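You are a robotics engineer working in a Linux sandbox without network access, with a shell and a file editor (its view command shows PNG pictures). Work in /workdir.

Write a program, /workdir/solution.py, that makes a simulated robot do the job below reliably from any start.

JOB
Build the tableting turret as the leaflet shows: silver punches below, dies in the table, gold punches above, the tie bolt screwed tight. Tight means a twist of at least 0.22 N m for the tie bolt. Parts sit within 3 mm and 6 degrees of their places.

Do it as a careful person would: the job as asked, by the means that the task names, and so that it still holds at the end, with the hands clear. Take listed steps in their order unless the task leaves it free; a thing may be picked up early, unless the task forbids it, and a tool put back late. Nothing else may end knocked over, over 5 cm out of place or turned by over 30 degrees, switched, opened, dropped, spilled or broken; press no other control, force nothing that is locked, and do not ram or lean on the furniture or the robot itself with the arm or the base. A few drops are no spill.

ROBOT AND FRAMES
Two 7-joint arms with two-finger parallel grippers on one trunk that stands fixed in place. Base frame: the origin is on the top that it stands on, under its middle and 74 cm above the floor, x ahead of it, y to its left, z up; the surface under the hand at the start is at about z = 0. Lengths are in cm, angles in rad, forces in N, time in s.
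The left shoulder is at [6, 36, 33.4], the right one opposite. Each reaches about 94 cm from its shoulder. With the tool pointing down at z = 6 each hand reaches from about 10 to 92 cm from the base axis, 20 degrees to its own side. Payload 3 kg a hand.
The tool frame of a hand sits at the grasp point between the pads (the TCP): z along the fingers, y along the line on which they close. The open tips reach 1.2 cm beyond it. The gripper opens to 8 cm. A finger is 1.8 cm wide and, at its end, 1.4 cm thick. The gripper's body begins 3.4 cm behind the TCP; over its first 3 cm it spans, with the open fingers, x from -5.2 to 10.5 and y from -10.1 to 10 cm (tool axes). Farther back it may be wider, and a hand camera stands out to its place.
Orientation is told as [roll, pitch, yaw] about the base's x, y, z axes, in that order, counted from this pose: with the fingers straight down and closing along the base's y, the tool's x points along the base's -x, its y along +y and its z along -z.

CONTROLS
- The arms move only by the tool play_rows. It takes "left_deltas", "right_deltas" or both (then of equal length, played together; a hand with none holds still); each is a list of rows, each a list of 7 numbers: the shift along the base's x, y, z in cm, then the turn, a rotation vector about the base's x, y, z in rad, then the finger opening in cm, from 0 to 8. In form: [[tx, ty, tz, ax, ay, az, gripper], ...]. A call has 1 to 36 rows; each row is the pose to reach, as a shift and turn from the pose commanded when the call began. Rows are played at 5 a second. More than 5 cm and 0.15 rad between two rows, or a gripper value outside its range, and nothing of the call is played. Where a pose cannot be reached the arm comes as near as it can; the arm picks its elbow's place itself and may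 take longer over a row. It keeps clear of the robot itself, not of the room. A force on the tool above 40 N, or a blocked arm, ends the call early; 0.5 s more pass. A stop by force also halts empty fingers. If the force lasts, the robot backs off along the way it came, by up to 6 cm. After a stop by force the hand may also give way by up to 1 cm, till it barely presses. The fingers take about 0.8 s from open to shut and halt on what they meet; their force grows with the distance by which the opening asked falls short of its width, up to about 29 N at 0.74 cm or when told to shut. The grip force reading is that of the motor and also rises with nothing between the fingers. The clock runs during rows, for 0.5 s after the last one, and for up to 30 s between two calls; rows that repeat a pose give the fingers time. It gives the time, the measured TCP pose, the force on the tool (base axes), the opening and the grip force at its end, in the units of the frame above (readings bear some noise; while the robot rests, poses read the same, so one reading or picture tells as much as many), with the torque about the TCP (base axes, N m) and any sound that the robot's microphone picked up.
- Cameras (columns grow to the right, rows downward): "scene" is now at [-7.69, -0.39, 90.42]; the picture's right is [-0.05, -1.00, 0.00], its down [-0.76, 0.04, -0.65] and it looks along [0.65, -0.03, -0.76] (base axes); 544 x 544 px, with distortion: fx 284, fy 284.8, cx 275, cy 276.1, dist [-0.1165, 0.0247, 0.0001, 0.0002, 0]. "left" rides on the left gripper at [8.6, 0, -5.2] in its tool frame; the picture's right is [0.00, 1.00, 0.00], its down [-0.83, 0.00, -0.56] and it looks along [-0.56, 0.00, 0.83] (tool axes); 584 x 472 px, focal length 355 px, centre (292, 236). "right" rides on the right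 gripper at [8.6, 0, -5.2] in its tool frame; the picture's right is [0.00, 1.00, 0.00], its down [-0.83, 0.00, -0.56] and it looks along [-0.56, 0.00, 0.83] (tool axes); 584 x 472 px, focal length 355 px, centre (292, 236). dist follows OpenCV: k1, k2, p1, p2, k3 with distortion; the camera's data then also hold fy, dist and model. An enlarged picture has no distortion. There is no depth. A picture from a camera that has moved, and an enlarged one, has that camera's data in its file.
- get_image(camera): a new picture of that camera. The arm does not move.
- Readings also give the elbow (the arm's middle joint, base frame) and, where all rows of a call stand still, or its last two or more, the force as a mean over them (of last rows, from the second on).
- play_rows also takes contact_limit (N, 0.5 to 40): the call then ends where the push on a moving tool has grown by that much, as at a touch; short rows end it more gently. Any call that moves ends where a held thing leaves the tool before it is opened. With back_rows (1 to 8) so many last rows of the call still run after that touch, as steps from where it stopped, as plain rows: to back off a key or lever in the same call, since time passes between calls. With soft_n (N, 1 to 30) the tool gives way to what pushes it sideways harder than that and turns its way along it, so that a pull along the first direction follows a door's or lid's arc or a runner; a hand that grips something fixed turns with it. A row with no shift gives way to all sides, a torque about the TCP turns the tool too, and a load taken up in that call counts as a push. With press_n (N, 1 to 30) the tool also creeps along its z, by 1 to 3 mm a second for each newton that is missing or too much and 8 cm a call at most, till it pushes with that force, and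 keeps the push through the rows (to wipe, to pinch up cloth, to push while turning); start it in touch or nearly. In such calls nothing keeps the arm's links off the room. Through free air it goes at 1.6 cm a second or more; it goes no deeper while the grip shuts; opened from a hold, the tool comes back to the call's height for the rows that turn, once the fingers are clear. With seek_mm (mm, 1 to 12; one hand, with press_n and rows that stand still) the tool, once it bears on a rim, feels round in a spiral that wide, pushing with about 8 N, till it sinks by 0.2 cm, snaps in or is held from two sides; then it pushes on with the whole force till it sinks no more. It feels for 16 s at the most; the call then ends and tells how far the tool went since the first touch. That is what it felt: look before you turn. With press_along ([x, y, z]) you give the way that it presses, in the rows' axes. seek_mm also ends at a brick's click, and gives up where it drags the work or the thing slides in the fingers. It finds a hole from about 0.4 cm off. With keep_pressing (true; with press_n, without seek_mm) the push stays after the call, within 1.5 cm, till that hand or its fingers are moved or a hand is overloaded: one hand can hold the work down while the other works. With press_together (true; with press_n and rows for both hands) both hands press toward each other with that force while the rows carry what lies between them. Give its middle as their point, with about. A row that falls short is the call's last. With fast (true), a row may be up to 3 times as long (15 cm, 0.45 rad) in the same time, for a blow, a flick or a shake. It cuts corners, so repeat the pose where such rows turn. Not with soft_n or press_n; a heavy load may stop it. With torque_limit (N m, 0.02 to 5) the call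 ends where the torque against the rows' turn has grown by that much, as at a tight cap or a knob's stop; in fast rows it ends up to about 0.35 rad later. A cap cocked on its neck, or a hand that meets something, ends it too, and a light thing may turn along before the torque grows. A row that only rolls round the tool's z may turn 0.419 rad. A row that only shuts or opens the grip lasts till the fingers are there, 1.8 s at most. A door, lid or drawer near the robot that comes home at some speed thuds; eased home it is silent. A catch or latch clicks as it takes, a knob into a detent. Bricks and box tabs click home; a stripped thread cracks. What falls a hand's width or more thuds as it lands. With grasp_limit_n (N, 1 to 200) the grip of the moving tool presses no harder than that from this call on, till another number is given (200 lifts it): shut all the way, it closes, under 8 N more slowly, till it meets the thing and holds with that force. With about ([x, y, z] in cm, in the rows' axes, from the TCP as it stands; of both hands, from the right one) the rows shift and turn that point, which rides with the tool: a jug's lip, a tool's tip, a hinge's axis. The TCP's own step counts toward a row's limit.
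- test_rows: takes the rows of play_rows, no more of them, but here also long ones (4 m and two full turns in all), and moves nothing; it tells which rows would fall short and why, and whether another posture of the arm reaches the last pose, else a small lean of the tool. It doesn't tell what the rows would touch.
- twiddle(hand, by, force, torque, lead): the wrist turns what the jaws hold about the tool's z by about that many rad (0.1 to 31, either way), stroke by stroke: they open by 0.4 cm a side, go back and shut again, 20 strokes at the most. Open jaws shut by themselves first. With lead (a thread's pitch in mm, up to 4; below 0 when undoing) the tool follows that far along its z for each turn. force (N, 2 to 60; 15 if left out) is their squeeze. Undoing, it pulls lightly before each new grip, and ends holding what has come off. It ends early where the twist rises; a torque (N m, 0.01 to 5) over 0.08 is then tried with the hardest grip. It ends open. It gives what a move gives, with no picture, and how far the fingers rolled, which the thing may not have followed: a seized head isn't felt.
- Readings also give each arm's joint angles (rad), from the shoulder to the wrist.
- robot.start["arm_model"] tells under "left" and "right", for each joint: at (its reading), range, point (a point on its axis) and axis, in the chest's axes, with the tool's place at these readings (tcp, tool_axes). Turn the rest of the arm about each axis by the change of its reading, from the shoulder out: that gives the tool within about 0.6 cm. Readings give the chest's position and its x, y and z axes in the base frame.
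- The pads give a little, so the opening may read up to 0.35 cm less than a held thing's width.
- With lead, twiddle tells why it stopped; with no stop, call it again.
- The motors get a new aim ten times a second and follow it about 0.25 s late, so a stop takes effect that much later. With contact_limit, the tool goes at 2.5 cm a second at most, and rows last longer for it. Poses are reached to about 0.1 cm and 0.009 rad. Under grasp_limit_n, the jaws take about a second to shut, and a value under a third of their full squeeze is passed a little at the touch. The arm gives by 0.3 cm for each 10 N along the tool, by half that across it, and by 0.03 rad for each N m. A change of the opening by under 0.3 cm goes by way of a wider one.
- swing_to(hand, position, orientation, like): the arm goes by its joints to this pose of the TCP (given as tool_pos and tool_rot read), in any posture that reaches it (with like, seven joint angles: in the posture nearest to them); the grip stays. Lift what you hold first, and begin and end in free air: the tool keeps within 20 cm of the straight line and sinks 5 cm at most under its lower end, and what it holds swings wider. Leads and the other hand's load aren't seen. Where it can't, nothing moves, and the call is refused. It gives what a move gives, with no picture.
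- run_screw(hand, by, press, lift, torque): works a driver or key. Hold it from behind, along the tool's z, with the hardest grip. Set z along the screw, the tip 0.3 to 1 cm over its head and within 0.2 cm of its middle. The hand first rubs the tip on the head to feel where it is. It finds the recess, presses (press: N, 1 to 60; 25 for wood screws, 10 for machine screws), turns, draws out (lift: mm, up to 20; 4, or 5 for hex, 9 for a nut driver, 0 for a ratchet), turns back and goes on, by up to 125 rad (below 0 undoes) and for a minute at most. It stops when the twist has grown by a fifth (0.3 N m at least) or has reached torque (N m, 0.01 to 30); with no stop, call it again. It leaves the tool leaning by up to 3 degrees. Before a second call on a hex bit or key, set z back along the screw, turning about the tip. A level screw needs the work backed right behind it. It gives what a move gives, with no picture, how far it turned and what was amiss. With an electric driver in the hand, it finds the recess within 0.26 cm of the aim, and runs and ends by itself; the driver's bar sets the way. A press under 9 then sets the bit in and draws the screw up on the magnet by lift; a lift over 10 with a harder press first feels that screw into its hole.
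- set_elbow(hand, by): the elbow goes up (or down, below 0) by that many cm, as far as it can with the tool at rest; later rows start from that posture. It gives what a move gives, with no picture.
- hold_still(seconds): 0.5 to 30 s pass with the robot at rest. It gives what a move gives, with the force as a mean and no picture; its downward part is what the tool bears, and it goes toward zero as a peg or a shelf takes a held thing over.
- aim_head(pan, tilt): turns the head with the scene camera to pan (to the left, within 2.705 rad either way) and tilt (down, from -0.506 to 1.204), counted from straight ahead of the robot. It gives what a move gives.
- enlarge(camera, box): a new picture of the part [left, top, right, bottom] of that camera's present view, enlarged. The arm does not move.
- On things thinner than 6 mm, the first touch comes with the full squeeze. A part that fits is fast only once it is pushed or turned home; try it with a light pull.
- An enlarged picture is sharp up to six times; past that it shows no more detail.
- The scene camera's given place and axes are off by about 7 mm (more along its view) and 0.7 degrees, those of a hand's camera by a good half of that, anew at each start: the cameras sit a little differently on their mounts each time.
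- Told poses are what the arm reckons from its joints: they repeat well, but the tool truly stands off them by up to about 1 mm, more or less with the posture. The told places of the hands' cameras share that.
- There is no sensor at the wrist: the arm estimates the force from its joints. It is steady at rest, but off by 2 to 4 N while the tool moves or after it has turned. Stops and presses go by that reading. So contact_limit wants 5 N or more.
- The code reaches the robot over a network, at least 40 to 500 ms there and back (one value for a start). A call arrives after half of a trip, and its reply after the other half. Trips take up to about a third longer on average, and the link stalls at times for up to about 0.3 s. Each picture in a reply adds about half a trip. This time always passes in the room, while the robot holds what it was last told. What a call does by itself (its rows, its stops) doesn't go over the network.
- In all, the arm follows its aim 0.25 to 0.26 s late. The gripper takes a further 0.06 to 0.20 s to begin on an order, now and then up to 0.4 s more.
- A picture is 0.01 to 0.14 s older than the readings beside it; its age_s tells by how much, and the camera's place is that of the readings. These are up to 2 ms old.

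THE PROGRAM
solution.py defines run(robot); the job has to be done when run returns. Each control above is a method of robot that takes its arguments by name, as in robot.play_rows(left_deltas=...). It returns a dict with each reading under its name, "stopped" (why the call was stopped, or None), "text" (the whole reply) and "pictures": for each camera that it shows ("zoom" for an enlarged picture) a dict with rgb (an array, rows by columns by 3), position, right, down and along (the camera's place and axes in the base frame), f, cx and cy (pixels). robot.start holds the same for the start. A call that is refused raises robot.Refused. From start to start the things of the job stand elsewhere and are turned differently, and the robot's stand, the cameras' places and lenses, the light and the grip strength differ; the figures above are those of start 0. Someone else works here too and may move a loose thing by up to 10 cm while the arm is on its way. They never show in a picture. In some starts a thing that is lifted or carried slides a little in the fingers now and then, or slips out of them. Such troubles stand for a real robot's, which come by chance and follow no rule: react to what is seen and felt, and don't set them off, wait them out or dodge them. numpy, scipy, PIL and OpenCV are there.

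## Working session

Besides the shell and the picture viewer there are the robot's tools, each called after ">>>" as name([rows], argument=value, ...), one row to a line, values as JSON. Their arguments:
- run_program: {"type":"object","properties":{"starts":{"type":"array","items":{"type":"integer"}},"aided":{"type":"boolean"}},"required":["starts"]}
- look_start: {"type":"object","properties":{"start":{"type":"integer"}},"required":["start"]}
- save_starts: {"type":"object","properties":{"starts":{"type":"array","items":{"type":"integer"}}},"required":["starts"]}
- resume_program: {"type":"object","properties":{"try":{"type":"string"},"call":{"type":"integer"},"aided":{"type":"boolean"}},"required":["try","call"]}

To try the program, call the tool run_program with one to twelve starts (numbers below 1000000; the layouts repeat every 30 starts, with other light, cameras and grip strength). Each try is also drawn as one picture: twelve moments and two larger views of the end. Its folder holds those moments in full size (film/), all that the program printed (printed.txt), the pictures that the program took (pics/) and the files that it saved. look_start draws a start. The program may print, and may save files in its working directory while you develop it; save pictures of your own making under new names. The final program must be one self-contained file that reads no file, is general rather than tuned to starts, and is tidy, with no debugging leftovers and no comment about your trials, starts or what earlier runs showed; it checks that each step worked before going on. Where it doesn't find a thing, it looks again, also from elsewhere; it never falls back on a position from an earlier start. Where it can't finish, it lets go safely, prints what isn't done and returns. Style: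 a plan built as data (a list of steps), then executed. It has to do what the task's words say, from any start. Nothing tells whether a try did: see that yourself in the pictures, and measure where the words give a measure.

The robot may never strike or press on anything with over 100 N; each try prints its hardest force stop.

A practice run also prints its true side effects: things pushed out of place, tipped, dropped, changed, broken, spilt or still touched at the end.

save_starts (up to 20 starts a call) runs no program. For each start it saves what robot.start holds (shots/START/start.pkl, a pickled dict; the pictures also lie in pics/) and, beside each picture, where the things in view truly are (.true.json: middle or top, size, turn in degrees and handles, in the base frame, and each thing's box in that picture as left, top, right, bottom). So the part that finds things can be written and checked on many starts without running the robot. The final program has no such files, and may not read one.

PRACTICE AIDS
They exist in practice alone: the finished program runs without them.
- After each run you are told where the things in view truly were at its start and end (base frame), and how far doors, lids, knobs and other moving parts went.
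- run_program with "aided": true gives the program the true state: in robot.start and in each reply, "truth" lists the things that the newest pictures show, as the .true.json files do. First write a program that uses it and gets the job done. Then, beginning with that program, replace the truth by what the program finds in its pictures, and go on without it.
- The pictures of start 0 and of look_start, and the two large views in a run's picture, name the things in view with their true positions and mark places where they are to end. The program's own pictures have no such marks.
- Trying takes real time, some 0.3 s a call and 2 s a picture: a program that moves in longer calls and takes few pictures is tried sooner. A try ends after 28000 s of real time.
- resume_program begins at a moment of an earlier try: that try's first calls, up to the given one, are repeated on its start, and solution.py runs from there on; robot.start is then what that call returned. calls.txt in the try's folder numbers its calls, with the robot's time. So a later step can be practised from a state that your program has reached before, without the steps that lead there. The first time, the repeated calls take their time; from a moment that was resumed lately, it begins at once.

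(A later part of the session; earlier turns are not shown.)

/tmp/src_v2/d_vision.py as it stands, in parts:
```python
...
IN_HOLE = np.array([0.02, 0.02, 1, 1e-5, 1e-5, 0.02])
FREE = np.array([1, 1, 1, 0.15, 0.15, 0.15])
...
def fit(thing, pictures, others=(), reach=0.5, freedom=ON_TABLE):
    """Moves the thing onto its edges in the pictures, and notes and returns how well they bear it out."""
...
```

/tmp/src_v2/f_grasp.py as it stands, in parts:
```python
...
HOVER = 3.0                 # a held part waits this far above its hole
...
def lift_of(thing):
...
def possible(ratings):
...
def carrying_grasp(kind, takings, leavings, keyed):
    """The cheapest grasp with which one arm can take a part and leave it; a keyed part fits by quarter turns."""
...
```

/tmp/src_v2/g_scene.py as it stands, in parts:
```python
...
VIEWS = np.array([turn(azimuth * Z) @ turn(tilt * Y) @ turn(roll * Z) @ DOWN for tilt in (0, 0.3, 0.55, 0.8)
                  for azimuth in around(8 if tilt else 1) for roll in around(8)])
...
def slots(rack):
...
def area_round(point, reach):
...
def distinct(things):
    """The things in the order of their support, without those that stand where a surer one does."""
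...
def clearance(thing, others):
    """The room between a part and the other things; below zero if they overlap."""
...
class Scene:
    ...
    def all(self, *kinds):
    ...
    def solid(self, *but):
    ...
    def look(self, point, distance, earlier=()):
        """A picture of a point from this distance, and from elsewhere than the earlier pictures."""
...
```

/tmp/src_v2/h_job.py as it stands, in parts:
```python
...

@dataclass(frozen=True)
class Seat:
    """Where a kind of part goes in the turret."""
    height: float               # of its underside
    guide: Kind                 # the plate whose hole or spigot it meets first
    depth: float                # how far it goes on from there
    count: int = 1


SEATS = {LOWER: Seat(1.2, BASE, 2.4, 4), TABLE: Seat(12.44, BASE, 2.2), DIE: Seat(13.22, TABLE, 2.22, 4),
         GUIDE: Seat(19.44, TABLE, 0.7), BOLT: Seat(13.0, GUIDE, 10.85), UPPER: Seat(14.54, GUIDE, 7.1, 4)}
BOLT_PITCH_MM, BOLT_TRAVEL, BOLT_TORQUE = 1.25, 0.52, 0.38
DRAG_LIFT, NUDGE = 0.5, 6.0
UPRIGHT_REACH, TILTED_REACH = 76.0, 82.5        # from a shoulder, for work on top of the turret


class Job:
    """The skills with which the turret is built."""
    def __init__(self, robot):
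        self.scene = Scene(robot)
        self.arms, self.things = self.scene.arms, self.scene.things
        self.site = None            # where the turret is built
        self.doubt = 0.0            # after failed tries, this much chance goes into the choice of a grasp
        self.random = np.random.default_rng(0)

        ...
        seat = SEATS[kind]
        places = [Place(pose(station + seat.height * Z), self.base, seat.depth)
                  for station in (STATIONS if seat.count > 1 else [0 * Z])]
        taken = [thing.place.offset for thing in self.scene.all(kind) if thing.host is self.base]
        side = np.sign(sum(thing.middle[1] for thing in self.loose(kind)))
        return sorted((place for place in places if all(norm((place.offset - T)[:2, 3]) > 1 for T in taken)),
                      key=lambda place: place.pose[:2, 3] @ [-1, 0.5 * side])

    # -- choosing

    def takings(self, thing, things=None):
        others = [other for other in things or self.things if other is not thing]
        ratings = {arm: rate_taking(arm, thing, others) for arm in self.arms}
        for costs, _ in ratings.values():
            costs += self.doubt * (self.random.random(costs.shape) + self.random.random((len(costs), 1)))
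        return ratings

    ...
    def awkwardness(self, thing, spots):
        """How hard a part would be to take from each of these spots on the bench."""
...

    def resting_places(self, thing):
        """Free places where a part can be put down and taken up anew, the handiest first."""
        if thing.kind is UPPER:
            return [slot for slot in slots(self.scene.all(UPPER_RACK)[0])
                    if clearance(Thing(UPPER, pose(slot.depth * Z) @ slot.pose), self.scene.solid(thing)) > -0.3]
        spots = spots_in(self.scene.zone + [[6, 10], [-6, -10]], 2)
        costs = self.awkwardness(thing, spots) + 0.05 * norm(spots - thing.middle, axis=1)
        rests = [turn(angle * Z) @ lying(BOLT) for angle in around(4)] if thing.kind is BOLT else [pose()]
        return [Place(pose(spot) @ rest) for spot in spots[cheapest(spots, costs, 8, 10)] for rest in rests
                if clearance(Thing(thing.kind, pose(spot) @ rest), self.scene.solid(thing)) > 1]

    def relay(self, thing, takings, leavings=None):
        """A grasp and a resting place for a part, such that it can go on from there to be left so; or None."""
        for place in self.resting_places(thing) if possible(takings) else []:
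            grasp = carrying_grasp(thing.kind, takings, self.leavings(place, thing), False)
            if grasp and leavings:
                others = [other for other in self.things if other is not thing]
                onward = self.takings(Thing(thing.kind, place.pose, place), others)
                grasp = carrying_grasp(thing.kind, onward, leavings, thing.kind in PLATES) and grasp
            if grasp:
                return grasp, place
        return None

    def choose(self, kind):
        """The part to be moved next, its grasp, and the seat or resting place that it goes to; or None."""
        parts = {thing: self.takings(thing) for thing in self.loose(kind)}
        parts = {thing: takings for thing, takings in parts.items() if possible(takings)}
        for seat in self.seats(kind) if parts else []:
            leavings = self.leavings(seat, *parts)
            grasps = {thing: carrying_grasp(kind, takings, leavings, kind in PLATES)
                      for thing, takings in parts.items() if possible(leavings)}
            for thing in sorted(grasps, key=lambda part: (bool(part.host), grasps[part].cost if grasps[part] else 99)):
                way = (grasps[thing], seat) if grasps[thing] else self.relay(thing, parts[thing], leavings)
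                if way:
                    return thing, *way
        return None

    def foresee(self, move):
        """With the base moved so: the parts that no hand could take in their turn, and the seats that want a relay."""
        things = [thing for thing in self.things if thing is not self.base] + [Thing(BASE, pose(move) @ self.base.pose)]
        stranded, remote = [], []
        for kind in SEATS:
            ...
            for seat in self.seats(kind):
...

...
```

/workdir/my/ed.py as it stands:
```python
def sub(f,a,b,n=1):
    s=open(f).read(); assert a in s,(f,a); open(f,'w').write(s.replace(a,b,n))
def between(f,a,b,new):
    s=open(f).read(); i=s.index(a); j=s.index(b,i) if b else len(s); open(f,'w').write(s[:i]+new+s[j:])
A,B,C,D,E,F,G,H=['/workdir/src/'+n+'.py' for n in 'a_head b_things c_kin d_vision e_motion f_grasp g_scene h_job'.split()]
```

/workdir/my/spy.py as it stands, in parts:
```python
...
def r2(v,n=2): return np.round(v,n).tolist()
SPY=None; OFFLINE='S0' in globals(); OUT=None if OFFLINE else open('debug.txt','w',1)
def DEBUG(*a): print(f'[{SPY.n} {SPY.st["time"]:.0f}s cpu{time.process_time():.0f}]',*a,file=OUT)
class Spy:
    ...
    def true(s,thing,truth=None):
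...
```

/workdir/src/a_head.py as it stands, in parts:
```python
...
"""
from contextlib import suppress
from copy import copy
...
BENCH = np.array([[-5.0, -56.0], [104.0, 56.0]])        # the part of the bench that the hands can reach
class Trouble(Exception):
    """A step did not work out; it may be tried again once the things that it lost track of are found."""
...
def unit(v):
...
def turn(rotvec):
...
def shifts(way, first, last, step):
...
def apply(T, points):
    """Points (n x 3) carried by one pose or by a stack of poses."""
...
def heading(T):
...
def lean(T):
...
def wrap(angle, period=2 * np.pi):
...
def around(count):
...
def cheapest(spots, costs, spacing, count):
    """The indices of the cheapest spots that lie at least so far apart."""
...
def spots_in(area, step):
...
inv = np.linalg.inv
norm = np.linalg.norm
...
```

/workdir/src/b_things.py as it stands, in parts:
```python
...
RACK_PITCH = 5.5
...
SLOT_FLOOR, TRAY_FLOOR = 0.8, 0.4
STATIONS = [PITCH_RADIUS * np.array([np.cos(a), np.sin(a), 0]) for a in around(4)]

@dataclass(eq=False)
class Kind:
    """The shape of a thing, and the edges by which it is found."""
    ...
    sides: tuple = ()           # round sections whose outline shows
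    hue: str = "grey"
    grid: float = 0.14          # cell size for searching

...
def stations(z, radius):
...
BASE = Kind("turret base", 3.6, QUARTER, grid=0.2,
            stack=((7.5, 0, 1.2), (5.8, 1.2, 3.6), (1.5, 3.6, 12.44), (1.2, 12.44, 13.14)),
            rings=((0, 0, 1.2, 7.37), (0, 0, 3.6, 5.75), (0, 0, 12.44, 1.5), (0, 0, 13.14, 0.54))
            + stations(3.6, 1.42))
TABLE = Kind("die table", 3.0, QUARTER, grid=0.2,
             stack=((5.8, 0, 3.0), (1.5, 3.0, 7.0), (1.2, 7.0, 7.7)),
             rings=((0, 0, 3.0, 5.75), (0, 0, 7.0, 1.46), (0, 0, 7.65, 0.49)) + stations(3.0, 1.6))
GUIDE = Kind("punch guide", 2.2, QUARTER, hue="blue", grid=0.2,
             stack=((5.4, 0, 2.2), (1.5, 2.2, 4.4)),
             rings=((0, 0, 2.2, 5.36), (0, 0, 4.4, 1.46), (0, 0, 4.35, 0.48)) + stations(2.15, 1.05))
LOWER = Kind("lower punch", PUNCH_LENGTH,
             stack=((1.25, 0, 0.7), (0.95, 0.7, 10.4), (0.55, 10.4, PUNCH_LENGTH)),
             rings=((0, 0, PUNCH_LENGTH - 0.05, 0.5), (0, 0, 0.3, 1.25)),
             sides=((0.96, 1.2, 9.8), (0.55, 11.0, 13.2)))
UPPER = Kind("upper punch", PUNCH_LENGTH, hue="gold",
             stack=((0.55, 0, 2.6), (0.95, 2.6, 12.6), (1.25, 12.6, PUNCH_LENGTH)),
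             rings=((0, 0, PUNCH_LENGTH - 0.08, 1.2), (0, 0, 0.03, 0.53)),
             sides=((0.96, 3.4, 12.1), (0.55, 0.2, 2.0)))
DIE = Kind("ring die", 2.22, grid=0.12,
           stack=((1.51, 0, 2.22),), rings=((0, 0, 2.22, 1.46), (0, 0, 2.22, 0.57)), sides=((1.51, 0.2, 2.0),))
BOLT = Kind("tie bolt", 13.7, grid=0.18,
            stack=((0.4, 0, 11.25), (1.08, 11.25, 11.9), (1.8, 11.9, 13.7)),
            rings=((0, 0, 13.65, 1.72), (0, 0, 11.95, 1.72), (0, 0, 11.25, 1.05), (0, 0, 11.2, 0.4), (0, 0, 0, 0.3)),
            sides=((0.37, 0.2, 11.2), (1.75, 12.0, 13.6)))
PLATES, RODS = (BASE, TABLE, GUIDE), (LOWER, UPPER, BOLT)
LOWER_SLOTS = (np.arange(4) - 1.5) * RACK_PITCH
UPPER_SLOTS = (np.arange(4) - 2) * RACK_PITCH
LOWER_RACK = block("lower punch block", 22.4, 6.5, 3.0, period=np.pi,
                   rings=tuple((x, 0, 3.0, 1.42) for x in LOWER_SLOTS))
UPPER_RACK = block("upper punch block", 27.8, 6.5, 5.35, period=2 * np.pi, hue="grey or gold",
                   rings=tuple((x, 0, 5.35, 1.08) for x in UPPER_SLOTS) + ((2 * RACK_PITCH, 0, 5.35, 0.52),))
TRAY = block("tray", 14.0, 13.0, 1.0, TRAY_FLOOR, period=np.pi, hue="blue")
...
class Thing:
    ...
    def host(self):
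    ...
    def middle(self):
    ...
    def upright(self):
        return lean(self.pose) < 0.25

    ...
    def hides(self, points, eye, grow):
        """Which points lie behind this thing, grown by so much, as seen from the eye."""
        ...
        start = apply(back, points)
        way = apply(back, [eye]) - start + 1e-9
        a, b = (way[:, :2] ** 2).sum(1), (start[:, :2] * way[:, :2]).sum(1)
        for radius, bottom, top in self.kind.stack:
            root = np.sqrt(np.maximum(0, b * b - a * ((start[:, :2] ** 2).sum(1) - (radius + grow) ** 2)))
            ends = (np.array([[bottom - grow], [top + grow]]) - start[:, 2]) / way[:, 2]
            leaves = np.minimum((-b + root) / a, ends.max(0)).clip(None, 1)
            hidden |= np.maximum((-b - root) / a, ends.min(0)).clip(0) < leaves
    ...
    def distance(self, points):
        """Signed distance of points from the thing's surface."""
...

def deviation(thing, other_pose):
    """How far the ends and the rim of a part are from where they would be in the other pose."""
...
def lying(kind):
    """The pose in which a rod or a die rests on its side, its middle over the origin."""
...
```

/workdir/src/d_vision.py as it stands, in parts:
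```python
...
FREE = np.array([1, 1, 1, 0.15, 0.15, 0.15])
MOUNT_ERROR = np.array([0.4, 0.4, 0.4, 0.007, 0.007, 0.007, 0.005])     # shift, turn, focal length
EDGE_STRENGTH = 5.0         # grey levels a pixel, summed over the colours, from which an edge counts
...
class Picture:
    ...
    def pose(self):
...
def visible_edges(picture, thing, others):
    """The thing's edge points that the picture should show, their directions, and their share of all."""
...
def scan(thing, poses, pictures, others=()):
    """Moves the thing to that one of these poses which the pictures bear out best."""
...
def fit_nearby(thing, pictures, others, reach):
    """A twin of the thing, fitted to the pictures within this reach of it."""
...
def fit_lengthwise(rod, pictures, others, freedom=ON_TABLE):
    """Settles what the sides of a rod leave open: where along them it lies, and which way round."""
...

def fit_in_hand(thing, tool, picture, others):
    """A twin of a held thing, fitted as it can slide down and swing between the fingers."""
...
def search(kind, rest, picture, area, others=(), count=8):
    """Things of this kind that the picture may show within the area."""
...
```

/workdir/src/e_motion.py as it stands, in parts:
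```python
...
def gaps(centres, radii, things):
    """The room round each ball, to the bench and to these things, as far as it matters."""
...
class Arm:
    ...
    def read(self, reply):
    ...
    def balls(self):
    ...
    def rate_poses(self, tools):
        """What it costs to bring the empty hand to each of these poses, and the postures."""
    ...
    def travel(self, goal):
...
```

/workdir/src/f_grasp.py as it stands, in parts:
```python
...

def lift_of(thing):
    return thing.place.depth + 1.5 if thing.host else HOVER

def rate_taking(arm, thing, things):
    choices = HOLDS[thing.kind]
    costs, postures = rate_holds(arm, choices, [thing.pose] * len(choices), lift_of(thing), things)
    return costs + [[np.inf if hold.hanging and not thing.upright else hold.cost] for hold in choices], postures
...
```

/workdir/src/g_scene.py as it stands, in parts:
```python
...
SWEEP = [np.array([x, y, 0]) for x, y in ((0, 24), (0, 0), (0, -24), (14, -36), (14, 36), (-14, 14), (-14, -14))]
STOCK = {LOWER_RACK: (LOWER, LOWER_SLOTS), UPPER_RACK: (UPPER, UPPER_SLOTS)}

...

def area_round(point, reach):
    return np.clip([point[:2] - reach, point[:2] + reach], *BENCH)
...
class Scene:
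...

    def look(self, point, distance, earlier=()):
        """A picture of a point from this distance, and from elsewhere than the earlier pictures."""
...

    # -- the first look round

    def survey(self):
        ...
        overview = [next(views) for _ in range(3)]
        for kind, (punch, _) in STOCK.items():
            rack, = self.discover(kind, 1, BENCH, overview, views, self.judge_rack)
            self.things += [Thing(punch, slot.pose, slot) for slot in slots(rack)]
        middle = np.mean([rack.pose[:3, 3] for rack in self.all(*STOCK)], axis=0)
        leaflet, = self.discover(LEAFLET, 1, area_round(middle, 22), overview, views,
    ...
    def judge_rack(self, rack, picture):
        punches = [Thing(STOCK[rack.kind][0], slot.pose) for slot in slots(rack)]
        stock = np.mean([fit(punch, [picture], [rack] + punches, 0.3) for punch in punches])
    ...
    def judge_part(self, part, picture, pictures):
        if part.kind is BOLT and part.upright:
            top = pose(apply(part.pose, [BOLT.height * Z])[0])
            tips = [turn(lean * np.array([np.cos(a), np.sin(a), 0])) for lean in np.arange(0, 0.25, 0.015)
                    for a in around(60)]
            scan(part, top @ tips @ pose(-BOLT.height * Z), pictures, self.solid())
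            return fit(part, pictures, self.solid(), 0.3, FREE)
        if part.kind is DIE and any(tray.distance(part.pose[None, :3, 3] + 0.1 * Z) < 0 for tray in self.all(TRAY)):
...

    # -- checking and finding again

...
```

```bash
cd /workdir && export OMP_NUM_THREADS=1 OPENBLAS_NUM_THREADS=1 && cat > /tmp/p4.py <<'EOF'
exec(open('/workdir/my/ed.py').read())
sub(A,'from contextlib import suppress','from collections import Counter\nfrom contextlib import suppress')
# things
sub(B,'''    hue: str = "grey"
''','''    pockets: tuple = ()         # round edges through which one can look a little way down
    hue: str = "grey"
''')
sub(B,'''+ stations(3.0, 1.6))''','''+ stations(3.0, 1.6),
             pockets=stations(3.0, 1.5))''')
sub(B,'''        way = apply(back, [eye]) - start + 1e-9
        a, b =''','''        way = apply(back, [eye]) - start + 1e-9
        for *centre, radius in self.kind.pockets if grow > 0 else ():
            mouth = start + way * (centre[2] + 2 * grow - start[:, 2:]).clip(0) / way[:, 2:]
            inside = np.maximum(norm(start - centre, axis=1), norm(mouth - centre, axis=1)) < radius
            start[inside] = mouth[inside]
        a, b =''')
sub(B,'return lean(self.pose) < 0.25','return lean(self.pose) < 0.35')
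sub(B,'''@dataclass(eq=False)
class Place:''','''@dataclass(frozen=True)
class Seat:
    """Where a kind of part goes in the turret."""
    height: float               # of its underside
    guide: Kind                 # the plate whose hole or spigot it meets first
    depth: float                # how far it goes on from there
    count: int = 1


SEATS = {LOWER: Seat(1.2, BASE, 2.4, 4), TABLE: Seat(12.44, BASE, 2.2), DIE: Seat(13.22, TABLE, 2.22, 4),
         GUIDE: Seat(19.44, TABLE, 0.7), BOLT: Seat(13.0, GUIDE, 10.85), UPPER: Seat(14.54, GUIDE, 7.1, 4)}
SLOTS = {LOWER: (LOWER_RACK, LOWER_SLOTS), UPPER: (UPPER_RACK, UPPER_SLOTS), BOLT: (UPPER_RACK, [BOLT_SLOT])}
STOCK = {LOWER_RACK: LOWER, UPPER_RACK: UPPER}


@dataclass(eq=False)
class Place:''')
sub(B,'UPPER_SLOTS = (np.arange(4) - 2) * RACK_PITCH','UPPER_SLOTS, BOLT_SLOT = (np.arange(4) - 2) * RACK_PITCH, 2 * RACK_PITCH')
sub(B,'((2 * RACK_PITCH, 0, 5.35, 0.52),)','((BOLT_SLOT, 0, 5.35, 0.52),)')
sub(B,'def deviation(','''def slots(rack, kind):
    return [Place(pose((x, 0, SLOT_FLOOR)), rack, rack.kind.face - SLOT_FLOOR) for x in SLOTS[kind][1]]


def deviation(''')
# vision
sub(D,'def fit_in_hand(','''def fit_freely(thing, pictures, others):
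    """A twin of the thing that may lean, or lie higher up on the lines of sight of the first picture."""
    twin, eye = replace(thing), pictures[0].eye
    if thing.kind in RODS and thing.upright:
        scan(twin, np.r_[thing.pose @ LEANS, thing.pose @ pose(13 * Z) @ LEANS @ pose(-13 * Z)], pictures, others)
    else:
        ends = apply(thing.pose, [0 * Z, thing.kind.height * Z])
        rays, poses = (eye - ends) / (eye - ends)[:, 2:], []
        for slope in np.arange(-3, 3.1, 0.15) if thing.kind in RODS else [0]:
            first, last = ends + rays * (abs(slope) + np.array([[slope], [-slope]]))
            sloped = pose((first + last) / 2) @ turn(np.cross(thing.pose[:3, 2], unit(last - first)))
            poses += list(shifts(rays.mean(0), -0.6, 9, 0.2) @ sloped @ pose(-thing.middle) @ thing.pose)
        scan(twin, np.array(poses), pictures, others)
    fit(twin, pictures, others, 0.5, FREE)
    if thing.kind in RODS and not thing.upright:
        fit_lengthwise(twin, pictures, others, FREE)
    return twin


def fit_in_hole(thing, pictures, others):
    """A twin of the thing, fitted as it can slide in its hole."""
    twin = replace(thing)
    scan(twin, shifts(Z, -0.6, thing.place.depth + 0.5, 0.05) @ twin.pose, pictures, others)
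    fit(twin, pictures, others, 0.2, IN_HOLE)
    return twin


def fit_in_hand(''')
sub(D,'MOUNT_ERROR =','''LEANS = np.array([turn(angle * np.array([np.cos(a), np.sin(a), 0]))
                  for angle in np.arange(0, 0.33, 0.015) for a in around(int(1 + 360 * angle))])
MOUNT_ERROR =''')
# grasp
between(F,'def lift_of(','def rate_taking','''def lift_of(thing, things):
    """How far a part has to rise to come well clear of what it sits in."""
    heights = np.arange(0, 12, 0.1)
    column = thing.pose[:3, 3] + heights[:, None] * Z
    inside = np.any([other.distance(column) < 0 for other in things if other.kind in (*PLATES, *STOCK)], axis=0)
    return max(HOVER, 1.5 + heights[inside].max(initial=0))


''')
sub(F,'lift_of(thing), things)','lift_of(thing, things), things)')
# scene
between(G,'STOCK = {','def area_round','''SURE, LIKELY = 0.75, 0.55   # how well pictures have to bear a thing out
SEATED = 0.4                # a part that is seen this near to a place in a hole rests there


''')
between(G,'    def look(self','    # -- the first look','''    def look(self, point, distance, earlier=(), slant=0.0):
        """A picture of a point from about this distance and slant, and from elsewhere than the earlier pictures."""
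        ways = -VIEWS[:, :3, 2]
        bias = 2.5 * np.abs(np.arccos(ways[:, 2].clip(0, 1)) - slant)
        for picture in earlier:
            bias += 4 * np.exp(-(norm(ways - unit(picture.eye - point), axis=1) / (0.3 + 0.4 * slant)) ** 2)
        for thing in self.solid(*self.lost):
            bias += 3 * thing.hides(point + distance * ways, point + Z, 0.3)
        for reach in (distance, 1.3 * distance, 1.7 * distance):
            options = []
            for arm in self.arms:
                costs, postures = arm.rate_poses(pose(point) @ VIEWS @ pose(-reach * Z) @ inv(arm.lens.mount))
                options.append((np.min(costs + bias), arm, postures[np.argmin(costs + bias)]))
            cost, arm, posture = min(options, key=lambda option: option[0])
            if np.isfinite(cost):
                arm.travel(posture)
                return arm.picture()
        raise Trouble("no camera can be brought to look there")

    def close_ups(self, point):
        first = self.look(point, 26, (), 0.55)
        return [first, self.look(point, 26, [first], 0.55)]

''')
sub(G,'''        for kind, (punch, _) in STOCK.items():''','''        for kind, punch in STOCK.items():''')
sub(G,'for slot in slots(rack)]\n        middle','for slot in slots(rack, punch)]\n        middle')
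sub(G,'[Thing(STOCK[rack.kind][0], slot.pose) for slot in slots(rack)]','[Thing(STOCK[rack.kind], slot.pose) for slot in slots(rack, STOCK[rack.kind])]')
sub(G,'''            top = pose(apply(part.pose, [BOLT.height * Z])[0])
            tips = [turn(lean * np.array([np.cos(a), np.sin(a), 0])) for lean in np.arange(0, 0.25, 0.015)
                    for a in around(60)]
            scan(part, top @ tips @ pose(-BOLT.height * Z), pictures, self.solid())
''','''            top = pose(apply(part.pose, [BOLT.height * Z])[0])
            scan(part, top @ LEANS @ pose(-BOLT.height * Z), pictures, self.solid())
''')
between(G,'    # -- checking and finding again',None,'''    # -- what sits where

    @property
    def base(self):
        return self.all(BASE)[0]

    def seated(self, *kinds):
        return [thing for kind in kinds for thing in self.all(kind) if thing.host is self.base]

    def vacant(self, kind, places):
        taken = [thing.place.pose for thing in self.all(kind) if thing.host and thing not in self.lost]
        return [place for place in places if all(norm((place.pose - T)[:2, 3]) > 1 for T in taken)]

    def open_seats(self, kind):
        seat = SEATS[kind]
        return self.vacant(kind, [Place(pose(station + seat.height * Z), self.base, seat.depth)
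                                  for station in (STATIONS if seat.count > 1 else [0 * Z])])

    def open_slots(self, kind):
        return self.vacant(kind, slots(self.all(SLOTS[kind][0])[0], kind)) if kind in SLOTS else []

    def group(self, thing):
        """The thing and all that sits together with it in the turret or a rack."""
        return [other for other in self.things if (other.host or other) is (thing.host or thing)]

    def shift(self, thing, new_pose):
        move = new_pose @ inv(thing.pose)
        for other in self.group(thing):
            other.pose = move @ other.pose

    # -- checking

    def confirm(self, thing, picture, reach):
        """Refines the place of a part that is about to be taken or has just been put on the bench."""
        twin = fit_nearby(thing, [picture], self.solid(), reach)
        DEBUG("   seen", r2(twin.support), "moved", r2(twin.middle - thing.middle), SPY.true(twin))
        if twin.support < 0.5:
            raise Trouble(f"the {thing.kind.name} is not where it should be", *filter(None, [thing.host, thing]))
        if thing.upright and not thing.kind.period:
            twin.pose = pose(twin.middle - thing.middle) @ thing.pose
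        thing.pose = twin.pose

    def confirm_host(self, host, pictures):
        """Refines the place of the turret or a rack, if the pictures show enough of it."""
        share = max(visible_edges(picture, host, self.solid())[2] for picture in pictures)
        twin = fit_nearby(host, pictures, self.solid(), 0.75 if share > 0.5 else 0.3)
        DEBUG("   host", r2(share), r2(twin.support), "moved", r2(twin.middle - host.middle), SPY.true(twin))
        if twin.support > LIKELY:
            self.shift(host, twin.pose)
        elif share > 0.5:
            raise Trouble(f"the {host.kind.name} is not where it should be", host)

    def confirm_grip(self, arm, picture):
        """Tells whether the part is still held as it was taken, and corrects the hold if it has slid."""
        thing, others = arm.held, self.solid(arm.held)
        twin = fit_in_hand(thing, arm.tool, picture, others)
        gain = twin.support - fit(replace(thing), [picture], others, 0.12, 0.04 * FREE)
        DEBUG("   held", SPY.true(thing), "grip", r2(deviation(twin, thing.pose)), r2(twin.support), r2(gain), "w", arm.width)
        if deviation(twin, thing.pose) < 0.55 or twin.support < SURE or gain < 0.08:
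            return True
        thing.pose, arm.hold = twin.pose, replace(arm.hold, tool=inv(twin.pose) @ arm.tool)
        return False

    def rests(self, part, pictures):
        """Whether the pictures show a part all the way down in its hole."""
        twin = fit_in_hole(part, pictures, self.solid(part))
        DEBUG("   rest", part.kind.name, r2(twin.support), "moved", r2(twin.middle - part.middle), SPY.true(part))
        return twin.support > 0.65 and deviation(twin, part.pose) < 0.3

    def confirm_rest(self, part, pictures):
        """Checks that a part rests in its hole, and looks closer if the pictures leave doubt."""
        place = part.place
        if not self.rests(part, pictures):
            self.find(part)
            if not part.host or deviation(part, place.pose) > SEATED:
                raise Trouble(f"the {part.kind.name} does not rest at its place")

    # -- finding again

    def find(self, *things):
        """Finds these things and all that are lost, looking where they should be and then ever farther off."""
        self.lost += things
        while self.lost:
            thing, finds = self.lost[0], []
            for views, lead in self.leads(thing):
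                if all(norm(lead.middle - spot) > 2.5 for spot, _ in finds):
                    with suppress(Trouble):
                        finds.append((lead.middle, self.examine(thing, lead)))
                if any(found.support > max(SURE - 0.02 * views, LIKELY) for _, found in finds):
                    break
            best = max((found for _, found in finds), key=lambda found: found.support, default=None)
            if not best or best.support < LIKELY:
                raise Trouble(f"the {thing.kind.name} could not be found")
            self.adopt(thing, best)
            self.lost = [other for other in self.lost if other is not thing]
            DEBUG("   found", thing.kind.name, r2(thing.middle), "lean", r2(np.degrees(lean(thing.pose))), bool(thing.host), SPY.true(thing))

    def leads(self, thing):
        """Things that may be the lost one, each with the number of views from above that it took."""
        yield 0, thing
        last = thing.middle * [1, 1, 0]
        spots = sorted(spots_in(BENCH + [[16, 16], [-16, -16]], 25.5), key=lambda spot: norm(spot - last))
        pictures = []
        for spot in [last, last] + spots:
            with suppress(Trouble):
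                pictures.append(self.look(spot, 45, pictures))
                for guess in distinct(self.guesses(thing, pictures[-1], spot, 26))[:2]:
                    if guess.support > 0.5:
                        yield len(pictures), guess

    def bystanders(self, thing):
        """The things that are known to be where they were, even if this one has moved."""
        return self.solid(*self.lost, *(self.group(thing) if thing.kind.period else []))

    def guesses(self, thing, picture, point, reach):
        """What looks like the thing, resting level on the bench or on another thing near this point."""
        kind, others = thing.kind, self.bystanders(thing)
        floors = [(0, area_round(point, reach))]
        if kind in (TABLE, GUIDE):
            floors.append((SEATS[kind].height, area_round(point, reach)))
        for other in self.all(TRAY, *PLATES, *STOCK) if kind is DIE else []:
            if norm((other.middle - point)[:2]) < reach + other.kind.radius:
                level = TRAY_FLOOR if other.kind is TRAY else other.pose[2, 3] + other.kind.face
                floors.append((level, area_round(other.middle, other.kind.radius + 2)))
        rests = [pose()] if kind.period else [pose(), lying(kind)]
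        return [guess for level, area in floors for rest in rests
                for guess in search(kind, pose(level * Z) @ rest, picture, area, others, 4)
                if self.has_room(guess, others)]

    def has_room(self, part, others):
        """Whether a part can be there, given that upright ones can reach into the holes of the plates and racks."""
        holes = self.open_seats(part.kind) + self.open_slots(part.kind) if part.kind in SEATS else []
        if part.upright and any(norm((part.pose - hole.pose)[:2, 3]) < 1 and (part.pose - hole.pose)[2, 3] > -1
                                for hole in holes):
            others = [other for other in others if other.kind is part.kind]
        centres = apply(part.pose, part.kind.balls[:, :3])
        return gaps(centres, part.kind.balls[:, 3], others).min(initial=0) > -0.7

    def examine(self, thing, lead):
        """The best account of the thing that two close views of a lead give."""
        kind, pictures, others = thing.kind, self.close_ups(lead.middle), self.bystanders(thing)
        guesses = [guess for picture in pictures for guess in self.guesses(thing, picture, lead.middle, 16)]
        fits = distinct([fit_nearby(guess, pictures, others, 0.45) for guess in distinct(guesses)[:4] + [lead]])
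        holes = self.open_seats(kind) + self.open_slots(kind) if kind in SEATS else []
        for hole in holes:
            if norm((hole.pose - lead.pose)[:2, 3]) < 12:
                part = Thing(kind, hole.pose, hole)
                fits += [part, fit_in_hole(part, pictures, others)]
        options = [(twin.support + 0.05, twin) for twin in fits]
        for twin in fits if kind in SEATS else []:
            for views in (pictures, pictures[::-1]):
                free = fit_freely(twin, views, others)
                options.append((free.support, free))
        DEBUG("   examined", r2(lead.middle, 1), [(r2(t.middle, 1), round(np.degrees(lean(t.pose))), r2(s)) for s, t in sorted(options, key=lambda o: -o[0])[:4]])
        options = [(merit, twin) for merit, twin in options if twin.support and self.has_room(twin, others)]
        return max(options, key=lambda option: option[0], default=(0, replace(lead, support=0)))[1]

    def adopt(self, thing, found):
        """Takes over where a thing was found; a plate that is still on the turret shows where that has gone."""
        kind, T = thing.kind, found.pose
        if kind.period:
            spin = heading(thing.pose) - heading(T)
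            T = T @ turn((spin - wrap(spin, kind.period)) * Z)
            level = pose(T[:3, 3] * [1, 1, 0] + thing.pose[2, 3] * Z) @ turn(heading(T) * Z)
            if kind not in SEATS or (thing.host and deviation(found, level) < SEATED):
                return self.shift(thing, level)
        thing.pose, thing.place = T, None
        for hole in self.open_seats(kind) + self.open_slots(kind):
            if deviation(thing, hole.pose) < SEATED:
                thing.pose, thing.place = hole.pose, hole


''')
# job
between(H,'@dataclass(frozen=True)\nclass Seat','BOLT_PITCH_MM','')
between(H,'        self.site = None ','    # -- choosing','''        self.surveyed = self.tight = False
        self.site = None            # where the turret is built
        self.failures = 0           # how often the present step has gone wrong
        self.random = np.random.default_rng(0)

    @property
    def base(self):
        return self.scene.base

    def loose(self, kind):
        return [thing for thing in self.scene.all(kind) if thing.host is not self.base]

    def above(self, kind):
        """The parts in the turret that come after this kind."""
        return self.scene.seated(*list(SEATS)[list(SEATS).index(kind) + 1:])

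    def seats(self, kind):
        """The open seats for a kind of part, the farthest first."""
        side = np.sign(sum(thing.middle[1] for thing in self.loose(kind)))
        return sorted(self.scene.open_seats(kind), key=lambda place: place.pose[:2, 3] @ [-1, 0.5 * side])

''')
sub(H,'''            costs += self.doubt * (self.random.random(costs.shape) + self.random.random((len(costs), 1)))
''','''            chance = self.random.random(costs.shape) + self.random.random((len(costs), 1))
            costs += 0.6 * max(self.failures - 1, 0) * chance
''')
sub(H,'''    def takings(self, thing, things=None):
''','''    def takings(self, thing, things=None):
        """Each arm's ratings for taking a part, shuffled a little once a step has failed again."""
''')
between(H,'    def resting_places(','    def relay(','''    def resting_places(self, thing):
        """Free places where a part can be put down and taken up anew, the handiest first."""
        spots = spots_in(self.scene.zone + [[6, 10], [-6, -10]], 2)
        costs = self.awkwardness(thing, spots) + 0.05 * norm(spots - thing.middle, axis=1)
        rests = [pose()]
        if thing.kind in (BOLT, UPPER):
            rests = [turn(angle * Z) @ lying(thing.kind) for angle in around(4)]
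        places = [Place(pose(spot) @ rest) for spot in spots[cheapest(spots, costs, 8, 10)] for rest in rests
                  if clearance(Thing(thing.kind, pose(spot) @ rest), self.scene.solid(thing)) > 1]
        holes = self.scene.open_slots(thing.kind)
        return holes + places if thing.kind is UPPER else places + holes

''')
between(H,'    def choose(','    def foresee(','''    def choose(self, kind):
        """The part to be moved next, its grasp, and the seat or resting place that it goes to; or None."""
        strays = [thing for thing in self.loose(kind) if norm((thing.pose - self.base.pose)[:2, 3]) < BASE.radius]
        parts = {thing: self.takings(thing) for thing in strays or self.loose(kind)}
        parts = {thing: takings for thing, takings in parts.items() if possible(takings)}
        for seat in self.seats(kind) if parts else []:
            for thing in sorted(parts, key=lambda part: (bool(part.host), min(c.min() for c, _ in parts[part].values()))):
                leavings = self.leavings(seat, thing)
                grasp = carrying_grasp(kind, parts[thing], leavings, kind in PLATES)
                way = (grasp, seat) if grasp else possible(leavings) and self.relay(thing, parts[thing], leavings)
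                if way:
                    return thing, *way
        return None

''')
EOF
python /tmp/p4.py; grep -n "def choose" -A14 /tmp/src_v2/h_job.py
```

```text
89:    def choose(self, kind):
90-        """The part to be moved next, its grasp, and the seat or resting place that it goes to; or None."""
91-        parts = {thing: self.takings(thing) for thing in self.loose(kind)}
92-        parts = {thing: takings for thing, takings in parts.items() if possible(takings)}
93-        for seat in self.seats(kind) if parts else []:
94-            leavings = self.leavings(seat, *parts)
95-            grasps = {thing: carrying_grasp(kind, takings, leavings, kind in PLATES)
96-                      for thing, takings in parts.items() if possible(leavings)}
97-            for thing in sorted(grasps, key=lambda part: (bool(part.host), grasps[part].cost if grasps[part] else 99)):
98-                way = (grasps[thing], seat) if grasps[thing] else self.relay(thing, parts[thing], leavings)
99-                if way:
100-                    return thing, *way
101-        return None
102-
103-    def foresee(self, move):
```

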